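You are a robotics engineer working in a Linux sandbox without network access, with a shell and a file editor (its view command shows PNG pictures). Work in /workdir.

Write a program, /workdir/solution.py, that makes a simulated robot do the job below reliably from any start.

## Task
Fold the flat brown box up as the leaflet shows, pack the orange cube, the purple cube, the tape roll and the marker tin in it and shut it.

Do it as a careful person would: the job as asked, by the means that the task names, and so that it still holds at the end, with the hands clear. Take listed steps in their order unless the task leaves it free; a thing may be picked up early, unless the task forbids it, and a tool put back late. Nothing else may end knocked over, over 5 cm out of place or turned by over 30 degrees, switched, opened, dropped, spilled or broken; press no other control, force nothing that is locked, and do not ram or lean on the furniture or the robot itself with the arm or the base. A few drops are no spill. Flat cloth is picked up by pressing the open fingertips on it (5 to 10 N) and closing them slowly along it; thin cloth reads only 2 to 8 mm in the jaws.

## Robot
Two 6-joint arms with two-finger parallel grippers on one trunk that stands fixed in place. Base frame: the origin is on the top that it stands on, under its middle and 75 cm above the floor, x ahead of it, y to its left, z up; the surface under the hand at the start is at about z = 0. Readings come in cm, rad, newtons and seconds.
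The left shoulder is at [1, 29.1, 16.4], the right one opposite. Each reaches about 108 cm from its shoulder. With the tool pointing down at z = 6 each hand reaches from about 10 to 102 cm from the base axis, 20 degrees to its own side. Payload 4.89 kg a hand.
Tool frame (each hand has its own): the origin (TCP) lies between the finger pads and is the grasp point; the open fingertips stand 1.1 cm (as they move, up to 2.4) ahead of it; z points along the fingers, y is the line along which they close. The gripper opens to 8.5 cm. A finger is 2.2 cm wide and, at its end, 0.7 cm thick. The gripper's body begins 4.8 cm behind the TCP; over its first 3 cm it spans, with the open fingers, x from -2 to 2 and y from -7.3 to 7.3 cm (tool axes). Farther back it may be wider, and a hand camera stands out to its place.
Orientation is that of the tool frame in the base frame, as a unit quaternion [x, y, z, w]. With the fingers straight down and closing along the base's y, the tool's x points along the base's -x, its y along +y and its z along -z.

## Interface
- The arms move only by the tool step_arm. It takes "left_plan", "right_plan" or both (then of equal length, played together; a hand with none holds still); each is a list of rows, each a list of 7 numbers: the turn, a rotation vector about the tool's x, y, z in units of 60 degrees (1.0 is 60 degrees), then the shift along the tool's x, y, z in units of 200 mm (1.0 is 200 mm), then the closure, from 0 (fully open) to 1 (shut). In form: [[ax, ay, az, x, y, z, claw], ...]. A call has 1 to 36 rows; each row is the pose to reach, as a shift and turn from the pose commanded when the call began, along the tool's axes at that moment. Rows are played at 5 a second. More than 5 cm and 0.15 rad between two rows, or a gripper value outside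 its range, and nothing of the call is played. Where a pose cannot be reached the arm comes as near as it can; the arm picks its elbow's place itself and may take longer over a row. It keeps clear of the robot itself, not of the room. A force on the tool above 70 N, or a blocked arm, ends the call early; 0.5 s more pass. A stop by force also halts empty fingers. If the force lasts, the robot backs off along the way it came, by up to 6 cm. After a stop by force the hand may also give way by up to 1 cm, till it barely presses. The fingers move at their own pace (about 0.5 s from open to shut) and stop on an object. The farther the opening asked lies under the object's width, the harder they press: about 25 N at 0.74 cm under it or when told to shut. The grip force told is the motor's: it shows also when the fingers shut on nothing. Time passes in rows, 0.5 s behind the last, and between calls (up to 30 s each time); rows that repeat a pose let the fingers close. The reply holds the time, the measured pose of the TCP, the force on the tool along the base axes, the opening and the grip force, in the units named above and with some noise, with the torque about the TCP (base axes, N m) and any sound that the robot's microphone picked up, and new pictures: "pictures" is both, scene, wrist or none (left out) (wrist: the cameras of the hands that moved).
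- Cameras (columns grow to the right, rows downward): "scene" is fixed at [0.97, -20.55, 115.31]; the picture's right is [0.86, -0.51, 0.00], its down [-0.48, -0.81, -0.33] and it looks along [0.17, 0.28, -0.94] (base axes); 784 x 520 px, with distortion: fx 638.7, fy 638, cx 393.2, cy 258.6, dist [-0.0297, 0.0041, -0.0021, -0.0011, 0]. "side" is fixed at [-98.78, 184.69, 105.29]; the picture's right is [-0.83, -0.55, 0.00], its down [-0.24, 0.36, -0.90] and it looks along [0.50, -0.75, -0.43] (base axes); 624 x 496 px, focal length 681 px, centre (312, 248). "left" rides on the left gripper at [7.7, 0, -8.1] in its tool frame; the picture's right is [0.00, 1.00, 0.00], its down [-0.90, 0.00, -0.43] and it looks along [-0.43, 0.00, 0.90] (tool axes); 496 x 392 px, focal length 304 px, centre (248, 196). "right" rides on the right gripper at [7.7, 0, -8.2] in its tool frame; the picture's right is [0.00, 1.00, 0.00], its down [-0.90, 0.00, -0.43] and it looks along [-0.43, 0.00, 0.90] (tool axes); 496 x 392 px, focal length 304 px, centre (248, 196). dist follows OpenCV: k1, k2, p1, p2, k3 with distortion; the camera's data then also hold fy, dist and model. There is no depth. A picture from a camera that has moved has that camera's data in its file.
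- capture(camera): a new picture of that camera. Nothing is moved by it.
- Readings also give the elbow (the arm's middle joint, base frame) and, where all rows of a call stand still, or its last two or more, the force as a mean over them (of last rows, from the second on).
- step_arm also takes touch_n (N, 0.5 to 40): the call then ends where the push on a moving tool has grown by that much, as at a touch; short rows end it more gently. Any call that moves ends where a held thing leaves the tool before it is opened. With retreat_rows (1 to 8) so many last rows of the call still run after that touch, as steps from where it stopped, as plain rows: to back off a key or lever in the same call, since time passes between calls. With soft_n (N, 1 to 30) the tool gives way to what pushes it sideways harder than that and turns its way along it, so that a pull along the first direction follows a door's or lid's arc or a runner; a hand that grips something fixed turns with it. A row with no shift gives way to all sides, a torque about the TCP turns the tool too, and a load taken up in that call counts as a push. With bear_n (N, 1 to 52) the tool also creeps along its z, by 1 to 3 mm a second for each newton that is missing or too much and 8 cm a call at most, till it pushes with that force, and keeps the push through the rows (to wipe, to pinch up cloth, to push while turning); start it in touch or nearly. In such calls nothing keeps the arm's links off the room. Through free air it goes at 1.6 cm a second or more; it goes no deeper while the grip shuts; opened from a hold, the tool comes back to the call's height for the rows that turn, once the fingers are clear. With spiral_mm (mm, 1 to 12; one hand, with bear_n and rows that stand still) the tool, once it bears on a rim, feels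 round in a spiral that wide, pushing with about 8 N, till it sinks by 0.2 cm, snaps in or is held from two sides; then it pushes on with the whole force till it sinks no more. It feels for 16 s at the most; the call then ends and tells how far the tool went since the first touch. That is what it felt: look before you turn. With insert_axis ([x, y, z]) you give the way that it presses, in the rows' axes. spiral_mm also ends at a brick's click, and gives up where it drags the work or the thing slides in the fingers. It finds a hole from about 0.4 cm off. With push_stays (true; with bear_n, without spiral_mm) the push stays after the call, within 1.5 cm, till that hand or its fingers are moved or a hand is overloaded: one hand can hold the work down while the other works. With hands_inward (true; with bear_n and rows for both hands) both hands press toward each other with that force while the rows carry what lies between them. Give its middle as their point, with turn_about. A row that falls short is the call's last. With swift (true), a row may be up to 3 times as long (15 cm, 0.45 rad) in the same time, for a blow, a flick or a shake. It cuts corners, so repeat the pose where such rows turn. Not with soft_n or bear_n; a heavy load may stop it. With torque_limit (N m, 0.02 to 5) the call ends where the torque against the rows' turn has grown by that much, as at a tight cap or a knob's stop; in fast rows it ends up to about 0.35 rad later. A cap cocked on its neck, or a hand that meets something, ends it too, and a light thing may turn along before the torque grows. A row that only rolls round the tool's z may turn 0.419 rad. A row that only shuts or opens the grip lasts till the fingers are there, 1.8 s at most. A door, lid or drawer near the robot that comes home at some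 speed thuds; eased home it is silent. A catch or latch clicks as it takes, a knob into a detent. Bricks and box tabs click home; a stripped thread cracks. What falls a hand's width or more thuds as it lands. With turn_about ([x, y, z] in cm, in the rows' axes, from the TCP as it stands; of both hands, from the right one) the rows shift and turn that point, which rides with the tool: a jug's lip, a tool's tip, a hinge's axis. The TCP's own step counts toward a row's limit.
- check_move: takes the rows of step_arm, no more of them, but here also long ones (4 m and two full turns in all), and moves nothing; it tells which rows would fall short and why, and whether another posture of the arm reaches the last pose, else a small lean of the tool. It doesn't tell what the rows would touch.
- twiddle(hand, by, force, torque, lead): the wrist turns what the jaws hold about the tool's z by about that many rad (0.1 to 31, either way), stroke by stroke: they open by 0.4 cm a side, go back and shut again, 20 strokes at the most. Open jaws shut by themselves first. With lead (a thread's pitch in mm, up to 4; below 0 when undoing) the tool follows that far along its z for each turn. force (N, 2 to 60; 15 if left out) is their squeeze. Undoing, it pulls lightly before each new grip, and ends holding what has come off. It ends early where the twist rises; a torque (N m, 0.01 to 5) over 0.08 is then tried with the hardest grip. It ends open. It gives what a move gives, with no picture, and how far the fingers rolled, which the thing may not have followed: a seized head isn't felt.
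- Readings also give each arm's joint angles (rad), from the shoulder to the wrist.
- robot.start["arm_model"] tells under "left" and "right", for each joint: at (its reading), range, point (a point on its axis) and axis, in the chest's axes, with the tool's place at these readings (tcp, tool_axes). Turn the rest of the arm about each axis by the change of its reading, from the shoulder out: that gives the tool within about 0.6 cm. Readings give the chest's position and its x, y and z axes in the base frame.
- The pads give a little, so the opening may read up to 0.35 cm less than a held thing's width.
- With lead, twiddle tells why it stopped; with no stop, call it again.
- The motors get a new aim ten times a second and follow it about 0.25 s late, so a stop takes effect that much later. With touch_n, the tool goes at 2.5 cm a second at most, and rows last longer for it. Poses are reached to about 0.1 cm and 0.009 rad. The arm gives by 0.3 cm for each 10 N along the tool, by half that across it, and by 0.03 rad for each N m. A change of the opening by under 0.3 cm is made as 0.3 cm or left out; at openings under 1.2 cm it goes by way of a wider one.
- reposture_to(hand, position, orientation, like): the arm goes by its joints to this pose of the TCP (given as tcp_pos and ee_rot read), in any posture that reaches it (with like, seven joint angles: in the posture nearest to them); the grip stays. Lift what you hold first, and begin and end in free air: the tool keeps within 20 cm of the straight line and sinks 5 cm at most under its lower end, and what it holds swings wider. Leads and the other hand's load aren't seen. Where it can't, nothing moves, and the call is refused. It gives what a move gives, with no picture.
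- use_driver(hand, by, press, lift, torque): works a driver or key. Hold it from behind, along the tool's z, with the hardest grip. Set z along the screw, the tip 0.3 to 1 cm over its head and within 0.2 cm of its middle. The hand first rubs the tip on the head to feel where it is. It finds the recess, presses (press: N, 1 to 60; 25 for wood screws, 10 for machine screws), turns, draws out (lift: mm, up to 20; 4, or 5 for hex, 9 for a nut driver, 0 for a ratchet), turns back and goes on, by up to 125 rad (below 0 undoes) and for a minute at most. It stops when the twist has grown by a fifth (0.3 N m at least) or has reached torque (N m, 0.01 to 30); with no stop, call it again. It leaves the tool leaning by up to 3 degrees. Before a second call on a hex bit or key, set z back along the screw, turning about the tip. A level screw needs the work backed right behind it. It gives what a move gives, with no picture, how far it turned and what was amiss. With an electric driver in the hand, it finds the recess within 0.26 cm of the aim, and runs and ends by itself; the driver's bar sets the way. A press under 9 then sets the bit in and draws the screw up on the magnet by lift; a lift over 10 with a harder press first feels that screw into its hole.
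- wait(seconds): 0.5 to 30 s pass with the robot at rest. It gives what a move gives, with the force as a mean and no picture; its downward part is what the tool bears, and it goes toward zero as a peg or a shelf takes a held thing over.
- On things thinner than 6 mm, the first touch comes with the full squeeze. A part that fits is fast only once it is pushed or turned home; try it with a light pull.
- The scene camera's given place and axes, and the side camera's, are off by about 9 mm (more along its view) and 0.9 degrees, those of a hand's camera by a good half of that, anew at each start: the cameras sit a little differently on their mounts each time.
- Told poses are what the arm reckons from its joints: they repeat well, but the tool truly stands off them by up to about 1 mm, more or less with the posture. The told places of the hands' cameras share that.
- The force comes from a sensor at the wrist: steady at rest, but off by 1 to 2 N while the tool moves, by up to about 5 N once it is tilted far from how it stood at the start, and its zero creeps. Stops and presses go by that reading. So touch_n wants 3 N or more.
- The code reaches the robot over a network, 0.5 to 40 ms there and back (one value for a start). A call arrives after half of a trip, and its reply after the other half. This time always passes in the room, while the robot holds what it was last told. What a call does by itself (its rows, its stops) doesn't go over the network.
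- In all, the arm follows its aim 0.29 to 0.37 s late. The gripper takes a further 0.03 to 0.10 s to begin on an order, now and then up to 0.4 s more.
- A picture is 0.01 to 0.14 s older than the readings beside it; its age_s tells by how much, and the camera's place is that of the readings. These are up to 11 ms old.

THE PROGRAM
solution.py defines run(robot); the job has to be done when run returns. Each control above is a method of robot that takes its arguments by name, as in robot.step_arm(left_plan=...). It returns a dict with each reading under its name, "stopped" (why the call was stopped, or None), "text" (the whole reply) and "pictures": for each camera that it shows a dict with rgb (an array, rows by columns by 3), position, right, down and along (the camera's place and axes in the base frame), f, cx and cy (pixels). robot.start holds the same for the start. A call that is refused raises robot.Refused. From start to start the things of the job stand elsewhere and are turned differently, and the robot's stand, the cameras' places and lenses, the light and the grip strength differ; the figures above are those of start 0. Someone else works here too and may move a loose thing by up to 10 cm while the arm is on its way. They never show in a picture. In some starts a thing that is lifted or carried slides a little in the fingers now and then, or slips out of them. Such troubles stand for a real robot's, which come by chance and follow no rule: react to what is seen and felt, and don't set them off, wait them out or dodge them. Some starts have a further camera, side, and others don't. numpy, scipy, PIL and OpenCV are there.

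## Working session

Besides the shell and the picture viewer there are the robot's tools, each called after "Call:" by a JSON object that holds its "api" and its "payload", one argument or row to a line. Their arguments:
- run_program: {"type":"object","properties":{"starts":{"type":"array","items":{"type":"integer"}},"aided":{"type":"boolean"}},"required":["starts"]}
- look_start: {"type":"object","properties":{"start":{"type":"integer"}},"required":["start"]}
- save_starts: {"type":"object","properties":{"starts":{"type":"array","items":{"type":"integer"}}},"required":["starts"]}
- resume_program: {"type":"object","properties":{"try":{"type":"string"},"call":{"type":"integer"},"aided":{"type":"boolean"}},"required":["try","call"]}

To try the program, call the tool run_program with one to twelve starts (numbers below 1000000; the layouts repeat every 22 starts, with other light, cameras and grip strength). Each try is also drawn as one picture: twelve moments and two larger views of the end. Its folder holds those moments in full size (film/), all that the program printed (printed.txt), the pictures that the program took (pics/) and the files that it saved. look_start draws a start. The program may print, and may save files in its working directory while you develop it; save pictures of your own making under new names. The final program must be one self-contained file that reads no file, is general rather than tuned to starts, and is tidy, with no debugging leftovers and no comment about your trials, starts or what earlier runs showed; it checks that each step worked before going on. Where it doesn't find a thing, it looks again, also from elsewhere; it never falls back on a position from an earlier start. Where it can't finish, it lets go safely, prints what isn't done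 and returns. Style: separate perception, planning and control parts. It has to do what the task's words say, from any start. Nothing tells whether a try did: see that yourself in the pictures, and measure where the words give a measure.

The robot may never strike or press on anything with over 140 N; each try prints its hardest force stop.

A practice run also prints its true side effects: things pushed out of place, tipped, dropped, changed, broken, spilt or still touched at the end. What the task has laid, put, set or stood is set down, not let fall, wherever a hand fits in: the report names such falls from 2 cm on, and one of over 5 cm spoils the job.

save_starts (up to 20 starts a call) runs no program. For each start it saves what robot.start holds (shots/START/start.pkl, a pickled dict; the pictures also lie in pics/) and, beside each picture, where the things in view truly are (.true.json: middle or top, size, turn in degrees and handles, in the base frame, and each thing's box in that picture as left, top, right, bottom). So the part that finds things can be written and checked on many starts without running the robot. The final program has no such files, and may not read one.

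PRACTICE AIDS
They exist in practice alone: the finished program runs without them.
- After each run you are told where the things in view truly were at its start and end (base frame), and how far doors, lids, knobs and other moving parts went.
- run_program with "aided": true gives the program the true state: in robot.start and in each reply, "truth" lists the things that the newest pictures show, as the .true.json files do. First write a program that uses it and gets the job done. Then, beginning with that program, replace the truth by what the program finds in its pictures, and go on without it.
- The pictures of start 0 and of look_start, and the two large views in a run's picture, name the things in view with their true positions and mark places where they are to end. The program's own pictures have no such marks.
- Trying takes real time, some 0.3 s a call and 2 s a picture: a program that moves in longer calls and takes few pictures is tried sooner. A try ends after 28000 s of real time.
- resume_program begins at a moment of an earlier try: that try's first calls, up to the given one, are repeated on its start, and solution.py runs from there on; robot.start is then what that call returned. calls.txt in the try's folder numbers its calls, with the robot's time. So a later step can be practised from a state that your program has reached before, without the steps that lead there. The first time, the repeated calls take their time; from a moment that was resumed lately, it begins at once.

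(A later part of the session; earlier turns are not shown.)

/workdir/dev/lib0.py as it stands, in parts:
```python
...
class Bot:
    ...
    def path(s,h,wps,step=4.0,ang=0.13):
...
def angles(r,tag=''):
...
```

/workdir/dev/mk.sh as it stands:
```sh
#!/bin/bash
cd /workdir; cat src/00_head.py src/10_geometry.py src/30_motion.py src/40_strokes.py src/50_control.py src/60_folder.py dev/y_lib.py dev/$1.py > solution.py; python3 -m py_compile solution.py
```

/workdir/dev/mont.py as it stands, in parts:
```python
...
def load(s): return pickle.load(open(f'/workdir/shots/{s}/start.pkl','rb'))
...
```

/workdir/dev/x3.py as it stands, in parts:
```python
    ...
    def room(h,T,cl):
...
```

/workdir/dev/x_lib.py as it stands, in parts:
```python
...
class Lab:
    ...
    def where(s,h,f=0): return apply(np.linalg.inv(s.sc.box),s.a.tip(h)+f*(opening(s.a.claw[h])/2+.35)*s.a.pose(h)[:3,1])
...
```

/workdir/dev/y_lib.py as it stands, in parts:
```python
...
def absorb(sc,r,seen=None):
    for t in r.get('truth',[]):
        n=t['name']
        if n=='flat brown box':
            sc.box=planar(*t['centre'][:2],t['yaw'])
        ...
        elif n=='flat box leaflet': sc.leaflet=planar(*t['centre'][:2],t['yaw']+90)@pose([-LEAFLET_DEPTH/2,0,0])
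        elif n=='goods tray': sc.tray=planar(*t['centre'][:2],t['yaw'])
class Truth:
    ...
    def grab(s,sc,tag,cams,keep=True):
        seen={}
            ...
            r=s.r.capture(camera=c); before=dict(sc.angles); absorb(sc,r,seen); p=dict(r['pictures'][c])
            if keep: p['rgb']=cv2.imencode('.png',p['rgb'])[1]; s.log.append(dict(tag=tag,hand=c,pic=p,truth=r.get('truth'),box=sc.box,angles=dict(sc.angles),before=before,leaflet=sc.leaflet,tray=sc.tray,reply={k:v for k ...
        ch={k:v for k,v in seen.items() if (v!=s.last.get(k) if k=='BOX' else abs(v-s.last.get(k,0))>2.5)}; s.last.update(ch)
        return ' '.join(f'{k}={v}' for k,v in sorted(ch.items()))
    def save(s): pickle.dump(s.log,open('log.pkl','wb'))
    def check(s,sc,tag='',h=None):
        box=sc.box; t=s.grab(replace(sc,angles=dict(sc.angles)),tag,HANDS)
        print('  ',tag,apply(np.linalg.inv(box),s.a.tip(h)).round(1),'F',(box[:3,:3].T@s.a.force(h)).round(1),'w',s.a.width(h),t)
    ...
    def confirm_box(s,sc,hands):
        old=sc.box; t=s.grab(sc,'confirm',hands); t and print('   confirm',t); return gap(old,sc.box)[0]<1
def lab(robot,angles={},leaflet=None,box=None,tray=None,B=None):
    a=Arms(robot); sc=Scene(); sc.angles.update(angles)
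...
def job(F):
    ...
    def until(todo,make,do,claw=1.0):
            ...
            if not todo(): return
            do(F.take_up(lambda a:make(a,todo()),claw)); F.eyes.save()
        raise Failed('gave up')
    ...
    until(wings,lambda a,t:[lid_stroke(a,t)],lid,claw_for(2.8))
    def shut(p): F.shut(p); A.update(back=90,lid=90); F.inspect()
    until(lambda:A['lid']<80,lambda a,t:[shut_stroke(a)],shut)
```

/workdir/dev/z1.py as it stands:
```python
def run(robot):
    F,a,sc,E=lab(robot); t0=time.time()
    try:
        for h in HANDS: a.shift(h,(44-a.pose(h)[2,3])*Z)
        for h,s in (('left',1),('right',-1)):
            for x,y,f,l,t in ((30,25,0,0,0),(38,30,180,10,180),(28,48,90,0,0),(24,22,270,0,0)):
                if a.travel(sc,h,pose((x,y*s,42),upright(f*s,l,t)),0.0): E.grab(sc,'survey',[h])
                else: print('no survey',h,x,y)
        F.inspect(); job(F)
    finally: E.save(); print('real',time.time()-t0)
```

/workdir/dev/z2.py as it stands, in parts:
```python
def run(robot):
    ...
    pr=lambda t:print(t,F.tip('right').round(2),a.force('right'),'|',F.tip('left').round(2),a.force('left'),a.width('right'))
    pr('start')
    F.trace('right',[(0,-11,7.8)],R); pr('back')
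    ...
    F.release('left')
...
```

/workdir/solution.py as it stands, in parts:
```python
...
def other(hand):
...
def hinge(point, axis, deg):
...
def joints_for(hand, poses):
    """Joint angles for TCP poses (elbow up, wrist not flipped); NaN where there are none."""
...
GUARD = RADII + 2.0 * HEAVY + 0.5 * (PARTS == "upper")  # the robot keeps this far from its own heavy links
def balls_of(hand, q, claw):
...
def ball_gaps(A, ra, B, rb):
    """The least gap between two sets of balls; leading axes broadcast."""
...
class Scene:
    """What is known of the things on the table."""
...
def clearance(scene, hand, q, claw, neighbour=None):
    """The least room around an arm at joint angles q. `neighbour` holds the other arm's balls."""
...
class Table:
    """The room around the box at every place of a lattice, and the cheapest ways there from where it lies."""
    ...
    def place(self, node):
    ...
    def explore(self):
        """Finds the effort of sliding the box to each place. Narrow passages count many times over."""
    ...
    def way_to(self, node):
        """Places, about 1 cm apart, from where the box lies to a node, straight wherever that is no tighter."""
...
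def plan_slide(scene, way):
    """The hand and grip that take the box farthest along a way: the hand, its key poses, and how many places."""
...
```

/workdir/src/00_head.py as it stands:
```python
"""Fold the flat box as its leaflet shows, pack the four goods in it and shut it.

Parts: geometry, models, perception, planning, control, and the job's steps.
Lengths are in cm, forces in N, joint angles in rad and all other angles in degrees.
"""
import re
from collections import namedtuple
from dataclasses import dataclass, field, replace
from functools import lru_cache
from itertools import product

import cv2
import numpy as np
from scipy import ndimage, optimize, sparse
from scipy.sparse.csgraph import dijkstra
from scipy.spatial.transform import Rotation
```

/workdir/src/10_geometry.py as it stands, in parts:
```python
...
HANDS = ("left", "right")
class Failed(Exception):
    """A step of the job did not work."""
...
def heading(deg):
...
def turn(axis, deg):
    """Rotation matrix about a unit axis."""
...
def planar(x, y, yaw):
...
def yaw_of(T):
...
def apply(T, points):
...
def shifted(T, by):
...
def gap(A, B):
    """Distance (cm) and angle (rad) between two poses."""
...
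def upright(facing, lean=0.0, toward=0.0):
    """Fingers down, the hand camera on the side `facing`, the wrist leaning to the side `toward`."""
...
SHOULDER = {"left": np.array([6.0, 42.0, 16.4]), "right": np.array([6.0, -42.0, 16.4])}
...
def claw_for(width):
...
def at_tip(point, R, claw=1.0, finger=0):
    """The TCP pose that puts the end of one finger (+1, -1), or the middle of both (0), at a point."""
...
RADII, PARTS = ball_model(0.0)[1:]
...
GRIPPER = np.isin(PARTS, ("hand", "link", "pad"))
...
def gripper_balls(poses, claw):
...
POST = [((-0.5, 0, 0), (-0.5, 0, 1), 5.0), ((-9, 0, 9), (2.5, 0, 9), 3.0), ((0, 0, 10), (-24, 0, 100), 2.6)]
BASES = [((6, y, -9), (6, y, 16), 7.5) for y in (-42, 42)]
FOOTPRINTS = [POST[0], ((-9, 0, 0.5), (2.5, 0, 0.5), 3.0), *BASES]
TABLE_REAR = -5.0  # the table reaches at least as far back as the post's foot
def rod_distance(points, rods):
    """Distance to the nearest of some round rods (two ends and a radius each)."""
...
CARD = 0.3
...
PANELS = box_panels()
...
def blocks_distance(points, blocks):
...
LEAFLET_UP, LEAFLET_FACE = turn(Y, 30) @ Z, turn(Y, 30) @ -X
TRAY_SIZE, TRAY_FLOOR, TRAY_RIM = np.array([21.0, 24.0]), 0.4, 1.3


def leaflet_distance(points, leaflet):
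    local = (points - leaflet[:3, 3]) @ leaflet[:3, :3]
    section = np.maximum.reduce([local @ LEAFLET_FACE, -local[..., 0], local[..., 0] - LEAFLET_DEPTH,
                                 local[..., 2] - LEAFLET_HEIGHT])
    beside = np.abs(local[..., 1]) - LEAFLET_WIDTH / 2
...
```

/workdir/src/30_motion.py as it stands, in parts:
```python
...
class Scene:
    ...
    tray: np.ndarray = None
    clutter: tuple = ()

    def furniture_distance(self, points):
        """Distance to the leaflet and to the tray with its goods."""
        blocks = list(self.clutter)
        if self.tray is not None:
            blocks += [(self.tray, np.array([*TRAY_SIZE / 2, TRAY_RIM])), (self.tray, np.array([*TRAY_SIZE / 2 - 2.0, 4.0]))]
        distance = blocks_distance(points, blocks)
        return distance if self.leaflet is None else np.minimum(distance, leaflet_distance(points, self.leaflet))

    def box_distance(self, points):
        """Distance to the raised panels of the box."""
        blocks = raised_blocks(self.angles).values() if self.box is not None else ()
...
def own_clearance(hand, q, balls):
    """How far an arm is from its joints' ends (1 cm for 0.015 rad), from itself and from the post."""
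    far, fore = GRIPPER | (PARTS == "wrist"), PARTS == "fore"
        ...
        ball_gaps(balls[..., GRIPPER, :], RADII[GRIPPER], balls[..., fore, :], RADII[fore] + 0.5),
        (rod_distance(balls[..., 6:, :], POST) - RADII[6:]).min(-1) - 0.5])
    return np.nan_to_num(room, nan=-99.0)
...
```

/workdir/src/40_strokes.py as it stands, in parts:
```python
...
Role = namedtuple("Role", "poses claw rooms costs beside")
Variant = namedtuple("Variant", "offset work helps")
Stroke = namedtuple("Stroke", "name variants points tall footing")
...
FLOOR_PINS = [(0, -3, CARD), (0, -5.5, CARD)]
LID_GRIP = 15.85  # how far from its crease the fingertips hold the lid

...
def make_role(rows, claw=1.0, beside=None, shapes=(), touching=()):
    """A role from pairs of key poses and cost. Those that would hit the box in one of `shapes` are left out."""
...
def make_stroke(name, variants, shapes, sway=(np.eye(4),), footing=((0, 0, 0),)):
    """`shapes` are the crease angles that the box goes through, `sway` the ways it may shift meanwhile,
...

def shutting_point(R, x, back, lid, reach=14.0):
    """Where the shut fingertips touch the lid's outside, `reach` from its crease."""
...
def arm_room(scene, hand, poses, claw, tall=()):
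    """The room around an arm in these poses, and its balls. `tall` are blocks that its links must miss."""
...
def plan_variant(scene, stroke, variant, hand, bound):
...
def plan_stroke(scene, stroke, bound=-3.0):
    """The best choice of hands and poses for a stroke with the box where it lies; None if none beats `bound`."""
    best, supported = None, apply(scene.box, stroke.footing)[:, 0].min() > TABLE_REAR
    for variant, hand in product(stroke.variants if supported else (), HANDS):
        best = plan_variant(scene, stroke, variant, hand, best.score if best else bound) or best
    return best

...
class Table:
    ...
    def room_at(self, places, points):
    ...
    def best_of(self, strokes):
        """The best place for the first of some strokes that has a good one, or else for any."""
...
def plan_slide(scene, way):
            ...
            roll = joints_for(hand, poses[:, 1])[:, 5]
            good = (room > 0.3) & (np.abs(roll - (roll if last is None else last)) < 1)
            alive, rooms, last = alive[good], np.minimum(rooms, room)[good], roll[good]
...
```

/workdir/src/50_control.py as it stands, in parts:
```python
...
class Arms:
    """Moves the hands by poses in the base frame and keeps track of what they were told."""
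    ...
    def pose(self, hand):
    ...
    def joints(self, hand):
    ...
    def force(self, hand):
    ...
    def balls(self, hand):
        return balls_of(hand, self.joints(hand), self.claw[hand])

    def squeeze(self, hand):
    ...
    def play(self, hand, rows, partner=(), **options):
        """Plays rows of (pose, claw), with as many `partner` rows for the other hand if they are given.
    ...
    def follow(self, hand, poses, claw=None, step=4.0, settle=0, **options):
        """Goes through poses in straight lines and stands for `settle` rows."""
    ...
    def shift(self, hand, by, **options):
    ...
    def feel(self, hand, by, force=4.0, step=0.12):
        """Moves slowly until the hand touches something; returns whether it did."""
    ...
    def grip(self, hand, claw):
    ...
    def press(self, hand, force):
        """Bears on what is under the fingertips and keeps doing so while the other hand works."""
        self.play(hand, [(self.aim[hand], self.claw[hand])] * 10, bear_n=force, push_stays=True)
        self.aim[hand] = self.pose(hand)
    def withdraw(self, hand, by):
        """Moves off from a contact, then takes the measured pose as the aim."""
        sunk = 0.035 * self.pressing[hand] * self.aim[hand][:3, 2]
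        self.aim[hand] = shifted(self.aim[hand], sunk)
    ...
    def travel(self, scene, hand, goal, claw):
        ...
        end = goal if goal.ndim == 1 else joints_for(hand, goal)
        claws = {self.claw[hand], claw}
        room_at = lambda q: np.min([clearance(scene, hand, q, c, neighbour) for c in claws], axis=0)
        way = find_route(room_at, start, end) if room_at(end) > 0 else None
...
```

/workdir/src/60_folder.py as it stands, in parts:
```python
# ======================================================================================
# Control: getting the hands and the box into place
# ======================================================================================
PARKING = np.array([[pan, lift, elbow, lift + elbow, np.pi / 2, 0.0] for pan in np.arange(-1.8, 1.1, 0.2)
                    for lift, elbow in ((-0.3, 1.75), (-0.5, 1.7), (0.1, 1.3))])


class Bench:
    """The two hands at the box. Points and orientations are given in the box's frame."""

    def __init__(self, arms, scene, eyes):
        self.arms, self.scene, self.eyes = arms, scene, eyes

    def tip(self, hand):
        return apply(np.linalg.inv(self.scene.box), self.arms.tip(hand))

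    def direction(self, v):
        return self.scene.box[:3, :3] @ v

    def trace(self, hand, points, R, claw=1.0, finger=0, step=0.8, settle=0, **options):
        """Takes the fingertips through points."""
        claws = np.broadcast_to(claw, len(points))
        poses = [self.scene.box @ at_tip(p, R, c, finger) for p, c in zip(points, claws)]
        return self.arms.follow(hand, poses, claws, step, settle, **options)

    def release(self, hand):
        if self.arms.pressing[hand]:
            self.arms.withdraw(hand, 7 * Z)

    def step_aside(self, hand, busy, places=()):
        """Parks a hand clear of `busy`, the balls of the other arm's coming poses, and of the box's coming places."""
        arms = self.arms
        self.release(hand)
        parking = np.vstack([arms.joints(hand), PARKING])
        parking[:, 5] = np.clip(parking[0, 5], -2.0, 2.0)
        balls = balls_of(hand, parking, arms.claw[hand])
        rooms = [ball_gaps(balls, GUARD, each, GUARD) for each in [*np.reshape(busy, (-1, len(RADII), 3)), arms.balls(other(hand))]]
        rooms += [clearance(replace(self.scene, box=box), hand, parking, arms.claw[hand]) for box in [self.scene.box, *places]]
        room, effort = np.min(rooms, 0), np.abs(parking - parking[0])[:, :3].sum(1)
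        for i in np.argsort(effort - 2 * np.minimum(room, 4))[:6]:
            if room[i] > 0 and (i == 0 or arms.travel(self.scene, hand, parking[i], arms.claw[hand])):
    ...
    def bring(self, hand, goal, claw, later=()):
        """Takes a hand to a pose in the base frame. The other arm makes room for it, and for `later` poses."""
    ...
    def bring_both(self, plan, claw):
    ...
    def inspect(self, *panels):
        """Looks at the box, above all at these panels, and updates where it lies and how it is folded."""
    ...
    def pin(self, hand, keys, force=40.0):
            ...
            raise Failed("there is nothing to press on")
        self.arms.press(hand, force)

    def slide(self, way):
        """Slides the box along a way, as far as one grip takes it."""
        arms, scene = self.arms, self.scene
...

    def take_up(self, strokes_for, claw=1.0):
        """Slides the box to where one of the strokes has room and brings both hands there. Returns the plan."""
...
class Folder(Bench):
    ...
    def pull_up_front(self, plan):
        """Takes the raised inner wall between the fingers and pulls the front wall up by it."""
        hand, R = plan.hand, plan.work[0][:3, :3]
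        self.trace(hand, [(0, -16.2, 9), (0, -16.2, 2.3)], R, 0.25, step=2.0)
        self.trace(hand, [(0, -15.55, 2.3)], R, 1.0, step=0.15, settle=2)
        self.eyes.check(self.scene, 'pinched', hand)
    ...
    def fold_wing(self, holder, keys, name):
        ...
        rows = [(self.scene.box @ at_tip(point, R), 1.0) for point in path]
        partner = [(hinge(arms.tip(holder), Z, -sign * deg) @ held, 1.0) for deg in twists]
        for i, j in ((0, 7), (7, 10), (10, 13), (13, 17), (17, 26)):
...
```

Call:
{"api": "resume_program", "payload": {
  "try": "068_start0",
  "call": 191,
  "aided": true
}}

```text
start 0: the program crashed; ended at 423 s after 2 calls; force stops 1, the hardest at 70 N; side effects: parcel is still touched; parcel inner is still touched; picture: runs/069_start0/film.png
truly, at the start (base frame, cm): flat brown box middle [12.2, 22.0, 0.2], turned 17.0 degrees; orange cube middle [32.2, -18.1, 2.1], turned -85.0 degrees; flat brown box inside top [12.2, 22.1, 0.3], turned 17.0 degrees; purple cube middle [32.0, -27.5, 2.1], turned -97.0 degrees; tape roll middle [21.8, -17.8, 1.4], turned -92.0 degrees; marker tin middle [21.5, -27.2, 1.9], turned -92.0 degrees; test lamp switch middle [46.7, -41.1, 3.0], turned to 7.0 degrees (shut -7.0, open 7.0); violet test lamp middle [48.6, -38.6, 4.2], turned 142.0 degrees; tracker power switch middle [49.5, -55.0, 5.1], turned to -7.0 degrees (shut -7.0, open 7.0); flat box leaflet middle [50.2, 22.2, 13.3], turned -89.0 degrees; log key middle [49.5, -60.0, 4.8], slid to -0.0 (shut 0.0, open 0.5); calibration key middle [49.5, -65.0, 4.8], slid to -0.0 (shut 0.0, open 0.5); mailer box lid middle [79.0, 5.3, 7.5], turned to -0.0 degrees (shut 0.0, open 125.0); blue marker box middle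 [71.5, -47.0, 3.4], turned -102.0 degrees; goods tray middle [26.6, -22.6, 0.7], turned -92.0 degrees; large mailer box middle [82.2, 5.2, 4.1], turned -91.0 degrees
truly, at the end (base frame, cm): flat brown box middle [15.2, 12.1, 0.2], turned 45.0 degrees; flat brown box inside top [15.0, 12.2, 0.3], turned 45.0 degrees; purple cube middle [32.0, -27.5, 2.1], turned -97.0 degrees; tape roll middle [21.8, -17.8, 1.4], turned -92.0 degrees; marker tin middle [21.5, -27.2, 1.9], turned -92.0 degrees; flat brown box inner wall middle [23.1, 4.1, 7.9], turned to 30.4 degrees (shut 90.0, open 0.0); flat brown box back wall middle [6.4, 20.8, 0.2], turned to 0.7 degrees (shut 90.0, open 0.0); flat brown box left back ear middle [3.2, 13.9, 3.2], turned to 86.3 degrees (shut 90.0, open 0.0); flat brown box front wall middle [22.8, 4.5, 2.5], turned to 70.4 degrees (shut 90.0, open 0.0); flat brown box right back ear middle [13.0, 24.1, 3.0], turned to 81.3 degrees (shut 90.0, open 0.0); flat brown box left front ear middle [17.1, 0.1, 3.2], turned to 85.0 degrees (shut 90.0, open 0.0); flat brown box left side middle [8.1, 5.0, 2.6], turned to 78.0 degrees (shut 90.0, open 0.0); flat brown box right side middle [22.0, 18.9, 2.6], turned to 82.5 degrees (shut 90.0, open 0.0); flat brown box lid middle [-2.1, 29.2, 0.2], turned to -0.8 degrees (shut 90.0, open 0.0); flat brown box left lid wing middle [-10.0, 21.7, 0.2], turned to 0.1 degrees (shut 90.0, open 0.0); flat brown box right lid wing middle [5.4, 37.2, 0.2], turned to 0.1 degrees (shut 90.0, open 0.0)
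truly, parts that move: test lamp switch turns from -7 (shut) to 7 (open) degrees: 7 at the start, 7 to 7 on the way, 7 at the end; tracker power switch turns from -7 (shut) to 7 (open) degrees: -7 at the start, -7 to -7 on the way, -7 at the end; log key slides from 0 (shut) to 5 (open) mm: -0 at the start, -0 to -0 on the way, -0 at the end; calibration key slides from 0 (shut) to 5 (open) mm: -0 at the start, -0 to -0 on the way, -0 at the end; mailer box lid turns from 0 (shut) to 125 (open) degrees: -0 at the start, -0 to -0 on the way, -0 at the end; flat brown box right side turns from 90 (shut) to 0 (open) degrees: 0 at the start, 0 to 144.2 on the way, 82.5 at the end; flat brown box right front ear turns from 90 (shut) to 0 (open) degrees: -0 at the start, -22.1 to 145.5 on the way, 85.9 at the end; flat brown box right back ear turns from 90 (shut) to 0 (open) degrees: 0 at the start, -22.1 to 144.1 on the way, 81.3 at the end
start [-0.03 -9.66  8.01] [ 3.9 -3.6 -6.3] | [-0.03  6.88  0.43] [-6.7  4.2 52.6] 0.27
back [ -0.01 -10.85   7.76] [-0.4  0.1 -6.9] | [-0.02  6.86  0.41] [-6.4  4.  51.8] 0.32
Traceback (most recent call last):
  File "solution.py", line 1438, in run
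    F.trace('right',[(0,-11-1.5*(1-c),7.8)],R,c); pr(c)
    ~~~~~~~^^^^^^^^^^^^^^^^^^^^^^^^^^^^^^^^^^^^^
  File "solution.py", line 1045, in trace
    return self.arms.follow(hand, poses, claws, step, settle, **options)
           ~~~~~~~~~~~~~~~~^^^^^^^^^^^^^^^^^^^^^^^^^^^^^^^^^^^^^^^^^^^^^
  File "solution.py", line 973, in follow
    return self.play(hand, rows[1:] + rows[-1:] * settle, **options)
           ~~~~~~~~~^^^^^^^^^^^^^^^^^^^^^^^^^^^^^^^^^^^^^^^^^^^^^^^^
  File "solution.py", line 956, in play
    raise Failed(f"the {hand} hand's move ended early ({stopped})")
<run_path>.Failed: the right hand's move ended early (stopped in row 1 (left hand): the force on the tool passed its limit at 70 N (the readings are from after the stop); the commanded pose is now the measured one)
```

```bash
cd /workdir; sed -i "s/    pr('start')/    pr('start'); a.press('left',25); pr('eased')/" dev/z2.py; dev/mk.sh z2
```

```text
(no output)
```

Call:
{"api": "resume_program", "payload": {
  "try": "068_start0",
  "call": 191,
  "aided": true
}}

```text
start 0: the program crashed; ended at 441 s after 11 calls; force stops 0; side effects: none; picture: runs/070_start0/film.png
truly, at the start (base frame, cm): flat brown box middle [12.2, 22.0, 0.2], turned 17.0 degrees; orange cube middle [32.2, -18.1, 2.1], turned -85.0 degrees; flat brown box inside top [12.2, 22.1, 0.3], turned 17.0 degrees; purple cube middle [32.0, -27.5, 2.1], turned -97.0 degrees; tape roll middle [21.8, -17.8, 1.4], turned -92.0 degrees; marker tin middle [21.5, -27.2, 1.9], turned -92.0 degrees; test lamp switch middle [46.7, -41.1, 3.0], turned to 7.0 degrees (shut -7.0, open 7.0); violet test lamp middle [48.6, -38.6, 4.2], turned 142.0 degrees; tracker power switch middle [49.5, -55.0, 5.1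], turned to -7.0 degrees (shut -7.0, open 7.0); flat box leaflet middle [50.2, 22.2, 13.3], turned -89.0 degrees; log key middle [49.5, -60.0, 4.8], slid to -0.0 (shut 0.0, open 0.5); calibration key middle [49.5, -65.0, 4.8], slid to -0.0 (shut 0.0, open 0.5); mailer box lid middle [79.0, 5.3, 7.5], turned to -0.0 degrees (shut 0.0, open 125.0); blue marker box middle [71.5, -47.0, 3.4], turned -102.0 degrees; goods tray middle [26.6, -22.6, 0.7], turned -92.0 degrees; large mailer box middle [82.2, 5.2, 4.1], turned -91.0 degrees
truly, at the end (base frame, cm): flat brown box middle [15.1, 12.1, 0.2], turned 45.0 degrees; orange cube middle [32.2, -18.1, 2.1], turned -85.0 degrees; flat brown box inside top [15.0, 12.2, 0.3], turned 45.0 degrees; purple cube middle [32.0, -27.5, 2.1], turned -97.0 degrees; tape roll middle [21.8, -17.8, 1.4], turned -92.0 degrees; marker tin middle [21.5, -27.2, 1.9], turned -92.0 degrees; flat brown box left side middle [8.1, 5.0, 2.6], turned to 78.0 degrees (shut 90.0, open 0.0); flat brown box right side middle [22.0, 18.9, 2.6], turned to 82.5 degrees (shut 90.0, open 0.0); flat brown box left back ear middle [3.2, 13.9, 3.2], turned to 86.3 degrees (shut 90.0, open 0.0); flat brown box right back ear middle [13.0, 24.1, 3.0], turned to 81.3 degrees (shut 90.0, open 0.0); flat brown box back wall middle [6.4, 20.8, 0.2], turned to 0.1 degrees (shut 90.0, open 0.0); flat brown box left front ear middle [17.1, 0.1, 3.2], turned to 85.0 degrees (shut 90.0, open 0.0); flat brown box right front ear middle [27.0, 9.9, 3.0], turned to 82.2 degrees (shut 90.0, open 0.0); flat brown box front wall middle [23.3, 3.9, 2.1], turned to 50.2 degrees (shut 90.0, open 0.0); flat brown box inner wall middle [25.0, 2.2, 7.0], turned to 27.9 degrees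 (shut 90.0, open 0.0); flat brown box wall top middle [24.6, 2.6, 4.3], turned to 2.5 degrees (shut 90.0, open 0.0)
truly, parts that move: test lamp switch turns from -7 (shut) to 7 (open) degrees: 7 at the start, 7 to 7 on the way, 7 at the end; tracker power switch turns from -7 (shut) to 7 (open) degrees: -7 at the start, -7 to -7 on the way, -7 at the end; log key slides from 0 (shut) to 5 (open) mm: -0 at the start, -0 to -0 on the way, -0 at the end; calibration key slides from 0 (shut) to 5 (open) mm: -0 at the start, -0 to -0 on the way, -0 at the end; mailer box lid turns from 0 (shut) to 125 (open) degrees: -0 at the start, -0 to -0 on the way, -0 at the end; flat brown box inner wall turns from 90 (shut) to 0 (open) degrees: 0.1 at the start, -0.4 to 27.9 on the way, 27.9 at the end; flat brown box wall top turns from 90 (shut) to 0 (open) degrees: -1.1 at the start, -1.1 to 2.6 on the way, 2.5 at the end; flat brown box back wall turns from 90 (shut) to 0 (open) degrees: 1.8 at the start, 0.1 to 1.9 on the way, 0.1 at the end
start [-0.03 -9.66  8.01] [ 3.9 -3.6 -6.3] | [-0.03  6.88  0.43] [-6.7  4.2 52.6] 0.27
eased [-0.   -9.62  8.14] [ 2.9 -3.4 -3. ] | [-0.03  6.88  0.48] [ 0.   2.2 24.9] 0.27
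back [  0.   -10.84   7.82] [-1.1 -0.9 -3.3] | [-0.03  6.88  0.45] [ 0.1  2.  24.2] 0.27
0.9 [  0.   -11.02   7.74] [0.5 0.6 0. ] | [-0.03  6.89  0.41] [-2.3 -0.3 24.1] 0.81
0.8 [  0.06 -11.22   7.75] [ 0.3  0.3 -0.3] | [-0.03  6.89  0.41] [-2.1 -0.5 24. ] 1.73
0.6 [ -0.   -11.5    7.73] [ 0.2  0.4 -0.2] | [-0.03  6.89  0.41] [-2.1 -0.4 24.1] 3.43
0.4 [  0.07 -11.81   7.79] [-0.2  0.5  0.2] | [-0.03  6.89  0.41] [-2.  -0.3 24.2] 5.13
0.1 [ -0.02 -12.22   7.71] [-0.2  0.3 -0.4] | [-0.02  6.88  0.41] [-2.1 -0.4 24.2] 7.72
Traceback (most recent call last):
  File "solution.py", line 1444, in run
    F.trace('left',[(0,0,7)],Rl); F.trace('left',[(0,0,1.1)],Rl,step=1.5); a.feel('left',-1.6*Z)
    ~~~~~~~^^^^^^^^^^^^^^^^^^^^^
  File "solution.py", line 1045, in trace
    return self.arms.follow(hand, poses, claws, step, settle, **options)
           ~~~~~~~~~~~~~~~~^^^^^^^^^^^^^^^^^^^^^^^^^^^^^^^^^^^^^^^^^^^^^
  File "solution.py", line 973, in follow
    return self.play(hand, rows[1:] + rows[-1:] * settle, **options)
           ~~~~~~~~~^^^^^^^^^^^^^^^^^^^^^^^^^^^^^^^^^^^^^^^^^^^^^^^^
  File "solution.py", line 956, in play
    raise Failed(f"the {hand} hand's move ended early ({stopped})")
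<run_path>.Failed: the left hand's move ended early (out of reach)
```

```bash
cd /workdir; python3 - <<'E'
p='src/60_folder.py'; s=open(p).read()
s=s.replace("hinge(arms.tip(holder), Z, -sign * deg)","hinge(arms.tip(holder), Z, sign * deg)")
s=s.replace('''        hand, R = plan.hand, plan.work[0][:3, :3]
        self.trace(hand, [(0, -16.2, 9), (0, -16.2, 2.3)], R, 0.25, step=2.0)''','''        hand, R = plan.hand, plan.work[0][:3, :3]
        self.arms.press(other(hand), 25.0)
        self.trace(hand, [(0, -16.2, 9), (0, -16.2, 2.3)], R, 0.25, step=2.0)''')
s=s.replace('''        self.arms.press(hand, force)

''','''        self.arms.press(hand, force)
        print('   pin', self.tip(hand).round(1), keys[1][:3, 2].round(1), self.arms.force(hand))

''')
open(p,'w').write(s)
p='src/50_control.py'; s=open(p).read()
s=s.replace('''        """Bears on what is under the fingertips and keeps doing so while the other hand works."""
        self.play(hand, [(self.aim[hand], self.claw[hand])] * 10, bear_n=force, push_stays=True)''','''        """Bears straight down on what is under the fingertips and keeps doing so while the other hand works."""
        down = (-Z @ self.aim[hand][:3, :3]).tolist()
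        self.play(hand, [(self.aim[hand], self.claw[hand])] * 10, bear_n=force, push_stays=True, insert_axis=down)''')
s=s.replace("sunk = 0.035 * self.pressing[hand] * self.aim[hand][:3, 2]","sunk = -0.035 * self.pressing[hand] * Z")
open(p,'w').write(s)
E
dev/mk.sh z1
cat > dev/o1.py <<'E'
import sys; sys.path.insert(0,'/workdir')
from solution import *
L=pickle.load(open('runs/068_start7/log.pkl','rb')); e=L[-1]
class R: start=e['reply']
a=Arms(R); a.claw=e['claw']; sc=Scene(e['box'],e['angles'],e['leaflet'],e['tray'])
print(a.joints('left'),a.joints('right'),a.tip('left'),a.tip('right'),a.claw)
t=Table(sc); t.explore(); node=(15,7,24); print(t.place(node)[:2,3]); way=t.way_to(node)
hand,keys,count,claw=plan_slide(sc,way); print(hand,count,len(way),keys[1])
poses=way[:count]@keys[1]; busy=balls_of(hand,joints_for(hand,poses[::3]),claw); h=other(hand)
parking=np.vstack([a.joints(h),PARKING]); parking[:,5]=np.clip(parking[0,5],-2,2); balls=balls_of(h,parking,a.claw[h])
r1=np.min([ball_gaps(balls,GUARD,b,GUARD) for b in busy],0); r2=ball_gaps(balls,GUARD,a.balls(hand),GUARD); r3=clearance(sc,h,parking,a.claw[h])
print(np.column_stack([parking[:,:3],r1,r2,r3]))
print('start room',clearance(sc,h,a.joints(h),a.claw[h],a.balls(hand)))
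E
OMP_NUM_THREADS=1 python3 dev/o1.py
```

```text
[ 0.82 -0.48  2.04  1.78  1.36  0.84] [ 1.15 -0.62  2.55  2.51  1.38  0.52] [16.2   3.5  31.88] [ 3.43 -2.78 20.96] {'left': 0.6470588235294117, 'right': 1.0}
[ 21. -25.]
left 15 15 [[ 0.    1.    0.   -9.4 ]
 [ 1.   -0.    0.   -4.  ]
 [ 0.    0.   -1.    5.16]
 [ 0.    0.    0.    1.  ]]
[[  1.15  -0.62   2.55  -2.04  11.3    1.92]
 [ -1.8   -0.3    1.75  -1.29  27.66  10.1 ]
 [ -1.8   -0.5    1.7   -2.08  19.21  10.1 ]
 [ -1.8    0.1    1.3   -1.29  37.94  10.1 ]
 [ -1.6   -0.3    1.75  -2.91  24.93  10.1 ]
 [ -1.6   -0.5    1.7   -4.62  17.47  10.1 ]
 [ -1.6    0.1    1.3   -1.68  36.7   10.1 ]
 [ -1.4   -0.3    1.75  -5.4   22.29   9.35]
 [ -1.4   -0.5    1.7   -7.38  14.78   9.35]
 [ -1.4    0.1    1.3   -3.43  33.98   9.35]
 [ -1.2   -0.3    1.75  -7.75  20.29   7.38]
 [ -1.2   -0.5    1.7  -10.36  13.52   7.38]
 [ -1.2    0.1    1.3   -5.51  31.23   7.38]
 [ -1.    -0.3    1.75  -9.85  19.02   5.97]
 [ -1.    -0.5    1.7  -10.49  13.99   5.97]
 [ -1.     0.1    1.3   -7.31  28.51   5.97]
 [ -0.8   -0.3    1.75 -10.17  18.76   5.42]
 [ -0.8   -0.5    1.7  -10.65  15.75   5.42]
 [ -0.8    0.1    1.3   -8.66  25.98   5.42]
 [ -0.6   -0.3    1.75 -10.94  19.25   5.81]
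 [ -0.6   -0.5    1.7  -10.94  18.28   5.81]
 [ -0.6    0.1    1.3  -10.94  23.81   5.81]
 [ -0.4   -0.3    1.75  -8.75  20.63   6.77]
 [ -0.4   -0.5    1.7   -8.75  21.15   6.77]
 [ -0.4    0.1    1.3  -10.25  22.17   6.77]
 [ -0.2   -0.3    1.75  -6.56  22.43   8.31]
 [ -0.2   -0.5    1.7   -6.56  24.08   8.31]
 [ -0.2    0.1    1.3   -8.29  21.21   8.31]
 [ -0.    -0.3    1.75  -4.29  24.75  10.1 ]
 [ -0.    -0.5    1.7   -4.29  25.51  10.1 ]
 [ -0.     0.1    1.3   -6.01  21.04  10.1 ]
 [  0.2   -0.3    1.75  -3.34  21.91  10.1 ]
 [  0.2   -0.5    1.7   -3.34  21.56  10.1 ]
 [  0.2    0.1    1.3   -3.46  21.55  10.1 ]
 [  0.4   -0.3    1.75  -2.32  15.45  10.1 ]
 [  0.4   -0.5    1.7   -2.32  16.36  10.1 ]
 [  0.4    0.1    1.3   -2.32  22.82  10.1 ]
 [  0.6   -0.3    1.75  -1.29  10.02  10.1 ]
 [  0.6   -0.5    1.7   -1.29  11.61  10.1 ]
 [  0.6    0.1    1.3   -1.29  14.37  10.1 ]
 [  0.8   -0.3    1.75  -3.34   1.89  10.1 ]
 [  0.8   -0.5    1.7   -1.29   9.86  10.1 ]
 [  0.8    0.1    1.3   -1.29   5.37  10.1 ]
 [  1.    -0.3    1.75  -1.29   0.66  10.1 ]
 [  1.    -0.5    1.7   -1.29  12.    10.1 ]
 [  1.     0.1    1.3   -1.39  -2.43  10.1 ]]
start room 1.917521567026319
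```

```bash
cd /workdir; python3 - <<'E'
import json,glob,collections
d=collections.defaultdict(set)
for f in glob.glob('shots/*/pics/*.true.json'):
    t=json.load(open(f)); t=t if isinstance(t,list) else t.get('things',t)
    for x in t:
        if any(k in x['name'] for k in ('cube','roll','tin','tray','leaflet')) or x['name']=='flat brown box': d[x['name']].add(tuple(x.get('size',())))
for k,v in d.items(): print(k,v)
print(t[0])
E
```

```text
flat brown box {(18.8, 19.8, 0.3)}
orange cube {(3.4, 3.4, 3.4)}
purple cube {(3.4, 3.4, 3.4)}
tape roll {(5.2, 4.9, 1.9)}
marker tin {(4.9, 4.9, 2.9)}
flat box leaflet {(42.0, 19.3, 26.5)}
goods tray {(21.0, 24.0, 1.3)}
{'name': 'flat brown box', 'centre': [15.1, 22.5, 0.2], 'size': [18.8, 19.8, 0.3], 'yaw': 17.0, 'tilt': 0, 'foot_top_z': [0.0, 0.3]}
```

```bash
cd /workdir; python3 - <<'E'
p='src/10_geometry.py'; s=open(p).read()
s=s.replace('''TRAY_SIZE, TRAY_FLOOR, TRAY_RIM = np.array([21.0, 24.0]), 0.4, 1.3
''','''TRAY_SIZE, TRAY_FLOOR, TRAY_RIM = np.array([21.0, 24.0]), 0.4, 1.3

# A good's frame has its origin under its middle. `period` is the turn after which it looks the same.
Good = namedtuple("Good", "width height radius period")
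GOODS = {"orange cube": Good(3.4, 3.4, 2.3, 90), "purple cube": Good(3.4, 3.4, 2.3, 90),
         "tape roll": Good(5.0, 1.9, 2.6, 30), "marker tin": Good(4.9, 2.9, 2.5, 30)}
''')
s+='''

def tray_distance(points, tray):
    """Distance to the tray's rim."""
    local = np.abs((points - tray[:3, 3]) @ tray[:3, :3])
    aside = np.abs((local[..., :2] - TRAY_SIZE / 2 + 0.3).max(-1)) - 0.3
    return np.hypot(np.maximum(aside, 0), np.maximum(local[..., 2] - TRAY_RIM, 0))


def goods_distance(points, goods):
    """Distance to the nearest of some goods, given as their poses by name."""
    distance = np.full(points.shape[:-1], 99.0)
    for name, T in goods.items():
        offset = points - T[:3, 3]
        aside, above = np.hypot(offset[..., 0], offset[..., 1]) - GOODS[name].radius, offset[..., 2] - GOODS[name].height
        distance = np.minimum(distance, np.where(above > 0, np.hypot(np.maximum(aside, 0), above), aside))
    return distance
'''
s=s.replace('''FOOTPRINTS = [''','''FEET = {hand: SHOULDER[hand] + np.outer([-11, -5, 1], Z) for hand in HANDS}
FOOTPRINTS = [''')
open(p,'w').write(s)

p='src/30_motion.py'; s=open(p).read()
a=s.index('    clutter: tuple'); b=s.index('    def box_distance')
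s=s[:a]+'''    clutter: tuple = ()
    goods: dict = field(default_factory=dict)  # poses of those outside the box
    packed: dict = field(default_factory=dict)  # poses of those inside, in the box's frame

    def furniture_distance(self, points):
        """Distance to all things but the box."""
        distance = np.minimum(blocks_distance(points, self.clutter), goods_distance(points, self.goods))
        if self.tray is not None:
            distance = np.minimum(distance, tray_distance(points, self.tray))
        return distance if self.leaflet is None else np.minimum(distance, leaflet_distance(points, self.leaflet))

'''+s[b:]
s=s.replace('''from itself and from the post."""''','''from itself, the other's foot and the post."""''')
s=s.replace('''        (rod_distance(balls[..., 6:, :], POST)''','''        ball_gaps(balls[..., 6:, :], GUARD[6:], FEET[other(hand)], GUARD[:3]),
        (rod_distance(balls[..., 6:, :], POST)''')
open(p,'w').write(s)

p='src/40_strokes.py'; s=open(p).read()
s=s.replace('''Variant = namedtuple("Variant", "offset work helps")''','''Variant = namedtuple("Variant", "offset work helps hands", defaults=[HANDS])''')
s=s.replace('''    for variant, hand in product(stroke.variants if supported else (), HANDS):
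        best = plan_variant(scene, stroke, variant, hand, best.score if best else bound) or best
''','''    for variant in stroke.variants if supported else ():
        for hand in variant.hands:
            best = plan_variant(scene, stroke, variant, hand, best.score if best else bound) or best
''')
s=s.replace('''def shutting_point(''','''def grasp_poses(name, places, facings, lean):
    """Poses above and at a good in these places. The wrist leans about the line on which the fingers close."""
    good, (cos, sin, _) = GOODS[name], heading(abs(lean))
    depth = (good.height / 2 - 0.35 - 1.1 * sin) / cos
    turns = [upright(facing, lean, facing) for facing in facings]
    poses = np.array([at_tip(place + good.height / 2 * Z + depth * R[:, 2], R, claw_for(good.width))
                      for place in places for R in turns])
    return np.stack([shifted(poses, 9 * Z), poses], 1)


def pack_stroke(scene, name):
    """Sets a good down in the box. A variant's offset is the pair of poses in which its hand takes the good up."""
    good, lying, variants = GOODS[name], scene.goods[name], []
    around = replace(scene, box=None, goods={key: T for key, T in scene.goods.items() if key != name})
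    slots = [slot for slot in SLOTS if goods_distance(slot, scene.packed) > good.radius + 0.5]
    for hand, lean in product(HANDS, (0, 12, -12, 22, -22)):
        picks = grasp_poses(name, [lying[:3, 3]], yaw_of(lying) + np.arange(0, 360, good.period), lean)
        rooms = arm_room(around, hand, picks, claw_for(good.width + 2.5))[0].min(1)
        if rooms.max() > 0 and slots:
            rows = [(keys, abs(lean) / 5 / good.height) for keys in grasp_poses(name, slots, range(0, 360, 15), lean)]
            role = make_role(rows, claw_for(good.width + 1.2), None, [scene.angles])
            beside = (goods_distance(gripper_balls(role.poses, role.claw), scene.packed) - RADII[GRIPPER]).min((1, 2))
            role = role._replace(rooms=np.minimum(np.minimum(role.rooms, beside + 0.8), rooms.max() + 0.5))
            variants.append(Variant(picks[rooms.argmax()], role, [], (hand,)))
    return make_stroke(name, variants, [scene.angles])


def shutting_point(''')
s=s.replace('''LID_GRIP = 15.85''','''SLOTS = np.array([(x, y, CARD) for y in (-3.6, 3.8) for x in (-3.8, 3.8)])
LID_GRIP = 15.85''')
s=s.replace("            good = (room > 0.3) &","            good = (room > 0.5) &")
open(p,'w').write(s)

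p='src/60_folder.py'; s=open(p).read()
s=s.replace("np.arange(-1.8, 1.1, 0.2)","np.arange(-1.8, 1.5, 0.2)")
a=s.index('    def take_up('); b=s.index('# ======',a)
s=s[:a]+'''    def make_room(self, strokes_for):
        """Slides the box, if need be, to where one of the strokes has room. Returns the plan."""
        scene, goal = self.scene, None
        for _ in range(10):
            strokes, table = strokes_for(), Table(scene)
            plans = [plan_stroke(scene, stroke) for stroke in strokes if table.room_at(scene.box[None], stroke.points)[0] > 0]
            plan = max(filter(None, plans), key=lambda plan: plan.score, default=None)
            if plan is not None and plan.score > 1.0:
                return plan
            table.explore()
            if goal is None or not np.isfinite(table.effort[goal[1]]):
                goal = table.best_of(strokes)
            if plan is not None and plan.room > 0.2 and plan.score > goal[2].score - 0.5:
                return plan
            print('  move to', table.place(goal[1])[:2, 3], yaw_of(table.place(goal[1])).round(), 'for', goal[2].stroke.name, round(goal[2].room, 1))
            self.slide(table.way_to(goal[1]))
            self.inspect()
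        raise Failed("the box does not come to a place with room to work")

    def take_up(self, strokes_for, claw=1.0):
        """Makes room for one of the strokes and brings both hands there. Returns the plan."""
        for _ in range(4):
            plan = self.make_room(strokes_for)
            print('plan', plan.stroke.name, plan.hand, round(plan.room, 1), round(plan.score, 1), 'off', plan.offset, 'z', plan.work[0][:3, 2].round(1), 't', round(self.arms.reply['time_s']))
            self.bring_both(plan, claw)
            if self.eyes.confirm_box(self.scene, HANDS):
                return plan
            self.inspect()
        raise Failed("the box does not stay where it was seen")


'''+s[b:]
s+='''

# ======================================================================================
# Control: the packing
# ======================================================================================
class Packer(Bench):
    """Carries the goods into the box."""

    def take(self, plan):
        """Takes a good up where it is seen from just above."""
        arms, scene, hand, name = self.arms, self.scene, plan.hand, plan.stroke.name
        width, planned = GOODS[name].width, scene.goods[name]
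        self.bring(hand, plan.offset[0], claw_for(width + 2.5), scene.box @ plan.work)
        if not self.eyes.confirm_good(scene, hand, name):
            raise Failed(f"the {name} is no longer where it was seen")
        grasp = scene.goods[name] @ np.linalg.inv(planned) @ plan.offset[1]
        arms.follow(hand, [shifted(grasp, 4.5 * Z)], step=1.5)
        if arms.follow(hand, [grasp], step=0.45, settle=1, touch_n=6.0):
            raise Failed(f"the fingers do not pass the {name}")
        arms.grip(hand, 1.0)
        print('   took', name, arms.width(hand), arms.squeeze(hand), arms.force(hand))
        if abs(arms.width(hand) - width) > 0.7:
            arms.grip(hand, claw_for(width + 2.5))
            raise Failed(f"the {name} is not between the fingers")
        del scene.goods[name]
        arms.carrying[hand] = True
        arms.shift(hand, 9 * Z, step=1.5)

    def put(self, plan):
        """Sets the held good down in the box."""
        arms, scene, hand, name = self.arms, self.scene, plan.hand, plan.stroke.name
        width = GOODS[name].width
        self.bring(hand, scene.box @ plan.work[0], 1.0)
        if not self.eyes.confirm_box(scene, [hand]):
            self.inspect()
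            self.bring(hand, scene.box @ plan.work[0], 1.0)
        if abs(arms.width(hand) - width) > 0.7:
            raise Failed(f"the {name} slipped out of the fingers")
        arms.follow(hand, [scene.box @ shifted(plan.work[1], 2.0 * Z)], step=1.5, settle=1)
        arms.feel(hand, -2.6 * Z, 4.0, 0.2)
        print('   put', name, self.tip(hand), arms.width(hand), arms.force(hand))
        arms.carrying[hand] = False
        arms.grip(hand, claw_for(width + 1.2))
        scene.packed[name] = pose([*self.tip(hand)[:2], CARD])
        arms.withdraw(hand, 9 * Z)
'''
open(p,'w').write(s)

p='src/50_control.py'; s=open(p).read()
s=s.replace('''        claws = {self.claw[hand], claw}
''','''        claws = {claw_for(self.width(hand))} if self.carrying[hand] else {self.claw[hand], claw}
''')
s=s.replace("return balls_of(hand, self.joints(hand), self.claw[hand])","return balls_of(hand, self.joints(hand), claw_for(self.width(hand)))")
open(p,'w').write(s)

p='dev/y_lib.py'; s=open(p).read()
s=s.replace("        elif n=='goods tray'","""        elif n in GOODS:
            T=planar(*t['centre'][:2],t['yaw']); T[2,3]=t['centre'][2]-GOODS[n].height/2
            if n in sc.goods and n!='': T=T@pose(R=turn(Z,GOODS[n].period*round((yaw_of(sc.goods[n])-t['yaw'])/GOODS[n].period)))
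            loc=np.linalg.inv(sc.box)@T if sc.box is not None else T+99
            if T[2,3]>1.5: continue
            if np.abs(loc[:2,3]).max()<9: sc.packed[n]=loc; sc.goods.pop(n,None)
            else: sc.goods[n]=T; sc.packed.pop(n,None)
            if seen is not None and n in sc.packed: seen[n]=tuple(loc[:3,3].round(1).tolist())
        elif n=='goods tray'""")
s=s.replace("(v!=s.last.get(k) if k=='BOX' else","(v!=s.last.get(k) if type(v)==tuple else")
s=s.replace("replace(sc,angles=dict(sc.angles)),tag","replace(sc,angles=dict(sc.angles),goods={},packed={}),tag")
s=s.replace("tray=sc.tray,","tray=sc.tray,goods=dict(sc.goods),packed=dict(sc.packed),")
s=s.replace("def lab(","""    def confirm_good(s,sc,hand,name):
        old=sc.goods[name]; s.grab(sc,'good '+name,[hand]); return gap(old,sc.goods[name])[0]<1.5
def lab(""")
s=s.replace("lambda a:make(a,todo())","lambda:make(A,todo())")
s=s.replace("    def shut(p):","""    P=Packer(F.arms,sc,F.eyes)
    for k in range(9):
        if not sc.goods: break
        try:
            p=P.make_room(lambda:[pack_stroke(sc,n) for n in sc.goods]); print('pack',p.stroke.name,p.hand,round(p.room,1),round(p.score,1),p.work[1][:3,3],p.work[1][:3,2],round(F.arms.reply['time_s']))
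            P.take(p); P.put(p)
        except Failed as e: print('FAILED',e); F.arms.carrying[p.hand]=False; F.arms.withdraw(p.hand,8*Z)
        P.inspect(); F.eyes.save()
    def shut(p):""")
open(p,'w').write(s)
E
dev/mk.sh z1
cat > dev/o2.py <<'E'
import sys; sys.path.insert(0,'/workdir')
from solution import *
import json,glob
for st in range(20):
    sc=Scene()
    for f in sorted(glob.glob(f'shots/{st}/pics/*.true.json')):
        t=json.load(open(f)); absorb(sc,{'truth':t if isinstance(t,list) else t['things']})
    B=sc.box[1,3]<0; sc.angles.update({n:87 for n in PANELS}); sc.angles.update(back=42,lid=18,flap=104,floor=0)
    sc.box=planar(17,-10,-5) if B else planar(22,11,65); out=[]; t0=time.time()
    while sc.goods:
        ps=[p for n in sc.goods if (p:=plan_stroke(sc,pack_stroke(sc,n)))]
        if not ps: out.append('NONE '+str(list(sc.goods))); break
        p=max(ps,key=lambda p:p.score); n=p.stroke.name; del sc.goods[n]; sc.packed[n]=pose([*apply(p.work[1],[0,0,1.5])[:2],CARD])
        out.append(f'{n[:6]} {p.hand[0]} {p.room:.1f}/{p.score:.1f}')
    print(st,out,round(time.time()-t0,1))
E
OMP_NUM_THREADS=1 python3 dev/o2.py
```

```text
0 ['marker l 2.6/2.6', 'tape r r 2.5/2.5', 'orange r 2.3/2.3', 'purple r 2.2/2.2'] 1.0
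1 ['orange l 2.9/2.9', 'purple r 2.9/2.9', 'marker l 2.2/2.2', 'tape r l 2.3/1.0'] 0.9
2 ['orange l 2.9/2.9', 'tape r r 2.7/2.7', 'purple l 2.7/2.7', 'marker r 2.5/1.7'] 0.9
3 ['purple r 2.2/2.2', 'orange r 2.2/2.2', 'marker r 2.4/1.6', 'tape r r 2.3/1.1'] 0.6
4 ['orange l 2.9/2.9', 'marker r 2.7/2.7', 'purple l 2.7/2.7', 'tape r r 2.2/2.2'] 0.9
5 ['orange l 2.9/2.9', 'purple r 2.9/2.9', 'marker l 2.2/2.2', 'tape r l 2.3/1.0'] 0.9
6 ['orange l 2.9/2.9', 'purple r 2.9/2.9', 'marker l 2.2/2.2', 'tape r r 2.2/2.2'] 1.0
7 ['tape r r 2.5/2.5', 'marker r 2.5/2.5', 'orange r 2.3/2.3', 'purple r 2.1/0.8'] 0.5
8 ['purple l 2.9/2.9', 'orange r 3.0/2.3', 'marker l 2.2/2.2'] 0.6
9 ['orange l 2.9/2.9', 'purple r 2.4/2.4', 'marker r 3.0/2.2', 'tape r l 2.3/1.0'] 0.8
10 ['orange l 2.9/2.9', 'tape r r 2.7/2.7', 'purple l 2.7/2.7', 'marker r 2.5/1.7'] 0.9
11 ['purple r 2.9/2.9', 'marker r 2.7/2.7', 'tape r r 2.2/2.2', 'orange r 2.0/1.3'] 0.6
12 ['orange l 2.9/2.9', 'purple r 2.9/2.9', 'marker l 2.2/2.2', 'tape r r 2.3/1.1'] 1.0
13 ['orange l 2.9/2.9', 'marker r 2.7/2.7', 'purple l 2.7/2.7', 'tape r l 2.2/1.0'] 0.9
14 ['orange l 2.9/2.9', 'purple l 2.7/2.7', 'marker l 2.6/1.8', 'tape r r 2.3/1.0'] 0.9
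15 ['orange l 2.9/2.9', 'purple r 2.9/2.9', 'marker l 1.9/1.9', 'tape r l 0.8/0.8'] 0.9
16 ['purple l 2.9/2.9', 'marker r 2.7/2.7', 'tape r l 2.2/2.2', 'orange l 2.2/1.5'] 0.8
17 ['marker r 2.6/2.6', 'tape r r 2.5/2.5', 'orange r 2.3/1.6', 'purple r 1.6/0.9'] 0.5
18 ['orange l 2.9/2.9', 'marker r 2.7/2.7', 'purple l 2.7/2.7', 'tape r r 2.2/2.2'] 1.0
19 ['orange l 2.9/2.9', 'marker r 2.7/2.7', 'purple l 2.7/2.7', 'tape r r 1.9/1.9'] 1.0
```

```bash
cd /workdir; python3 - <<'E'
p='dev/y_lib.py'; s=open(p).read()
s=s.replace("[pack_stroke(sc,n) for n in sc.goods]","[pack_stroke(sc,min(sc.goods,key=lambda n:GOODS[n].height))]")
open(p,'w').write(s)
p='dev/z1.py'; s=open(p).read()
s=s.replace("((30,25,0,0,0),(38,30,180,10,180),(28,48,90,0,0),(24,22,270,0,0))","((30,25,0,0,0),(38,30,180,10,180),(28,48,90,0,0),(26,62,90,0,0),(24,22,270,0,0))")
s=s.replace("    finally:","    except Failed as e: print('FAILED',e)\n    finally:")
open(p,'w').write(s)
E
dev/mk.sh z1
```

```text
(no output)
```

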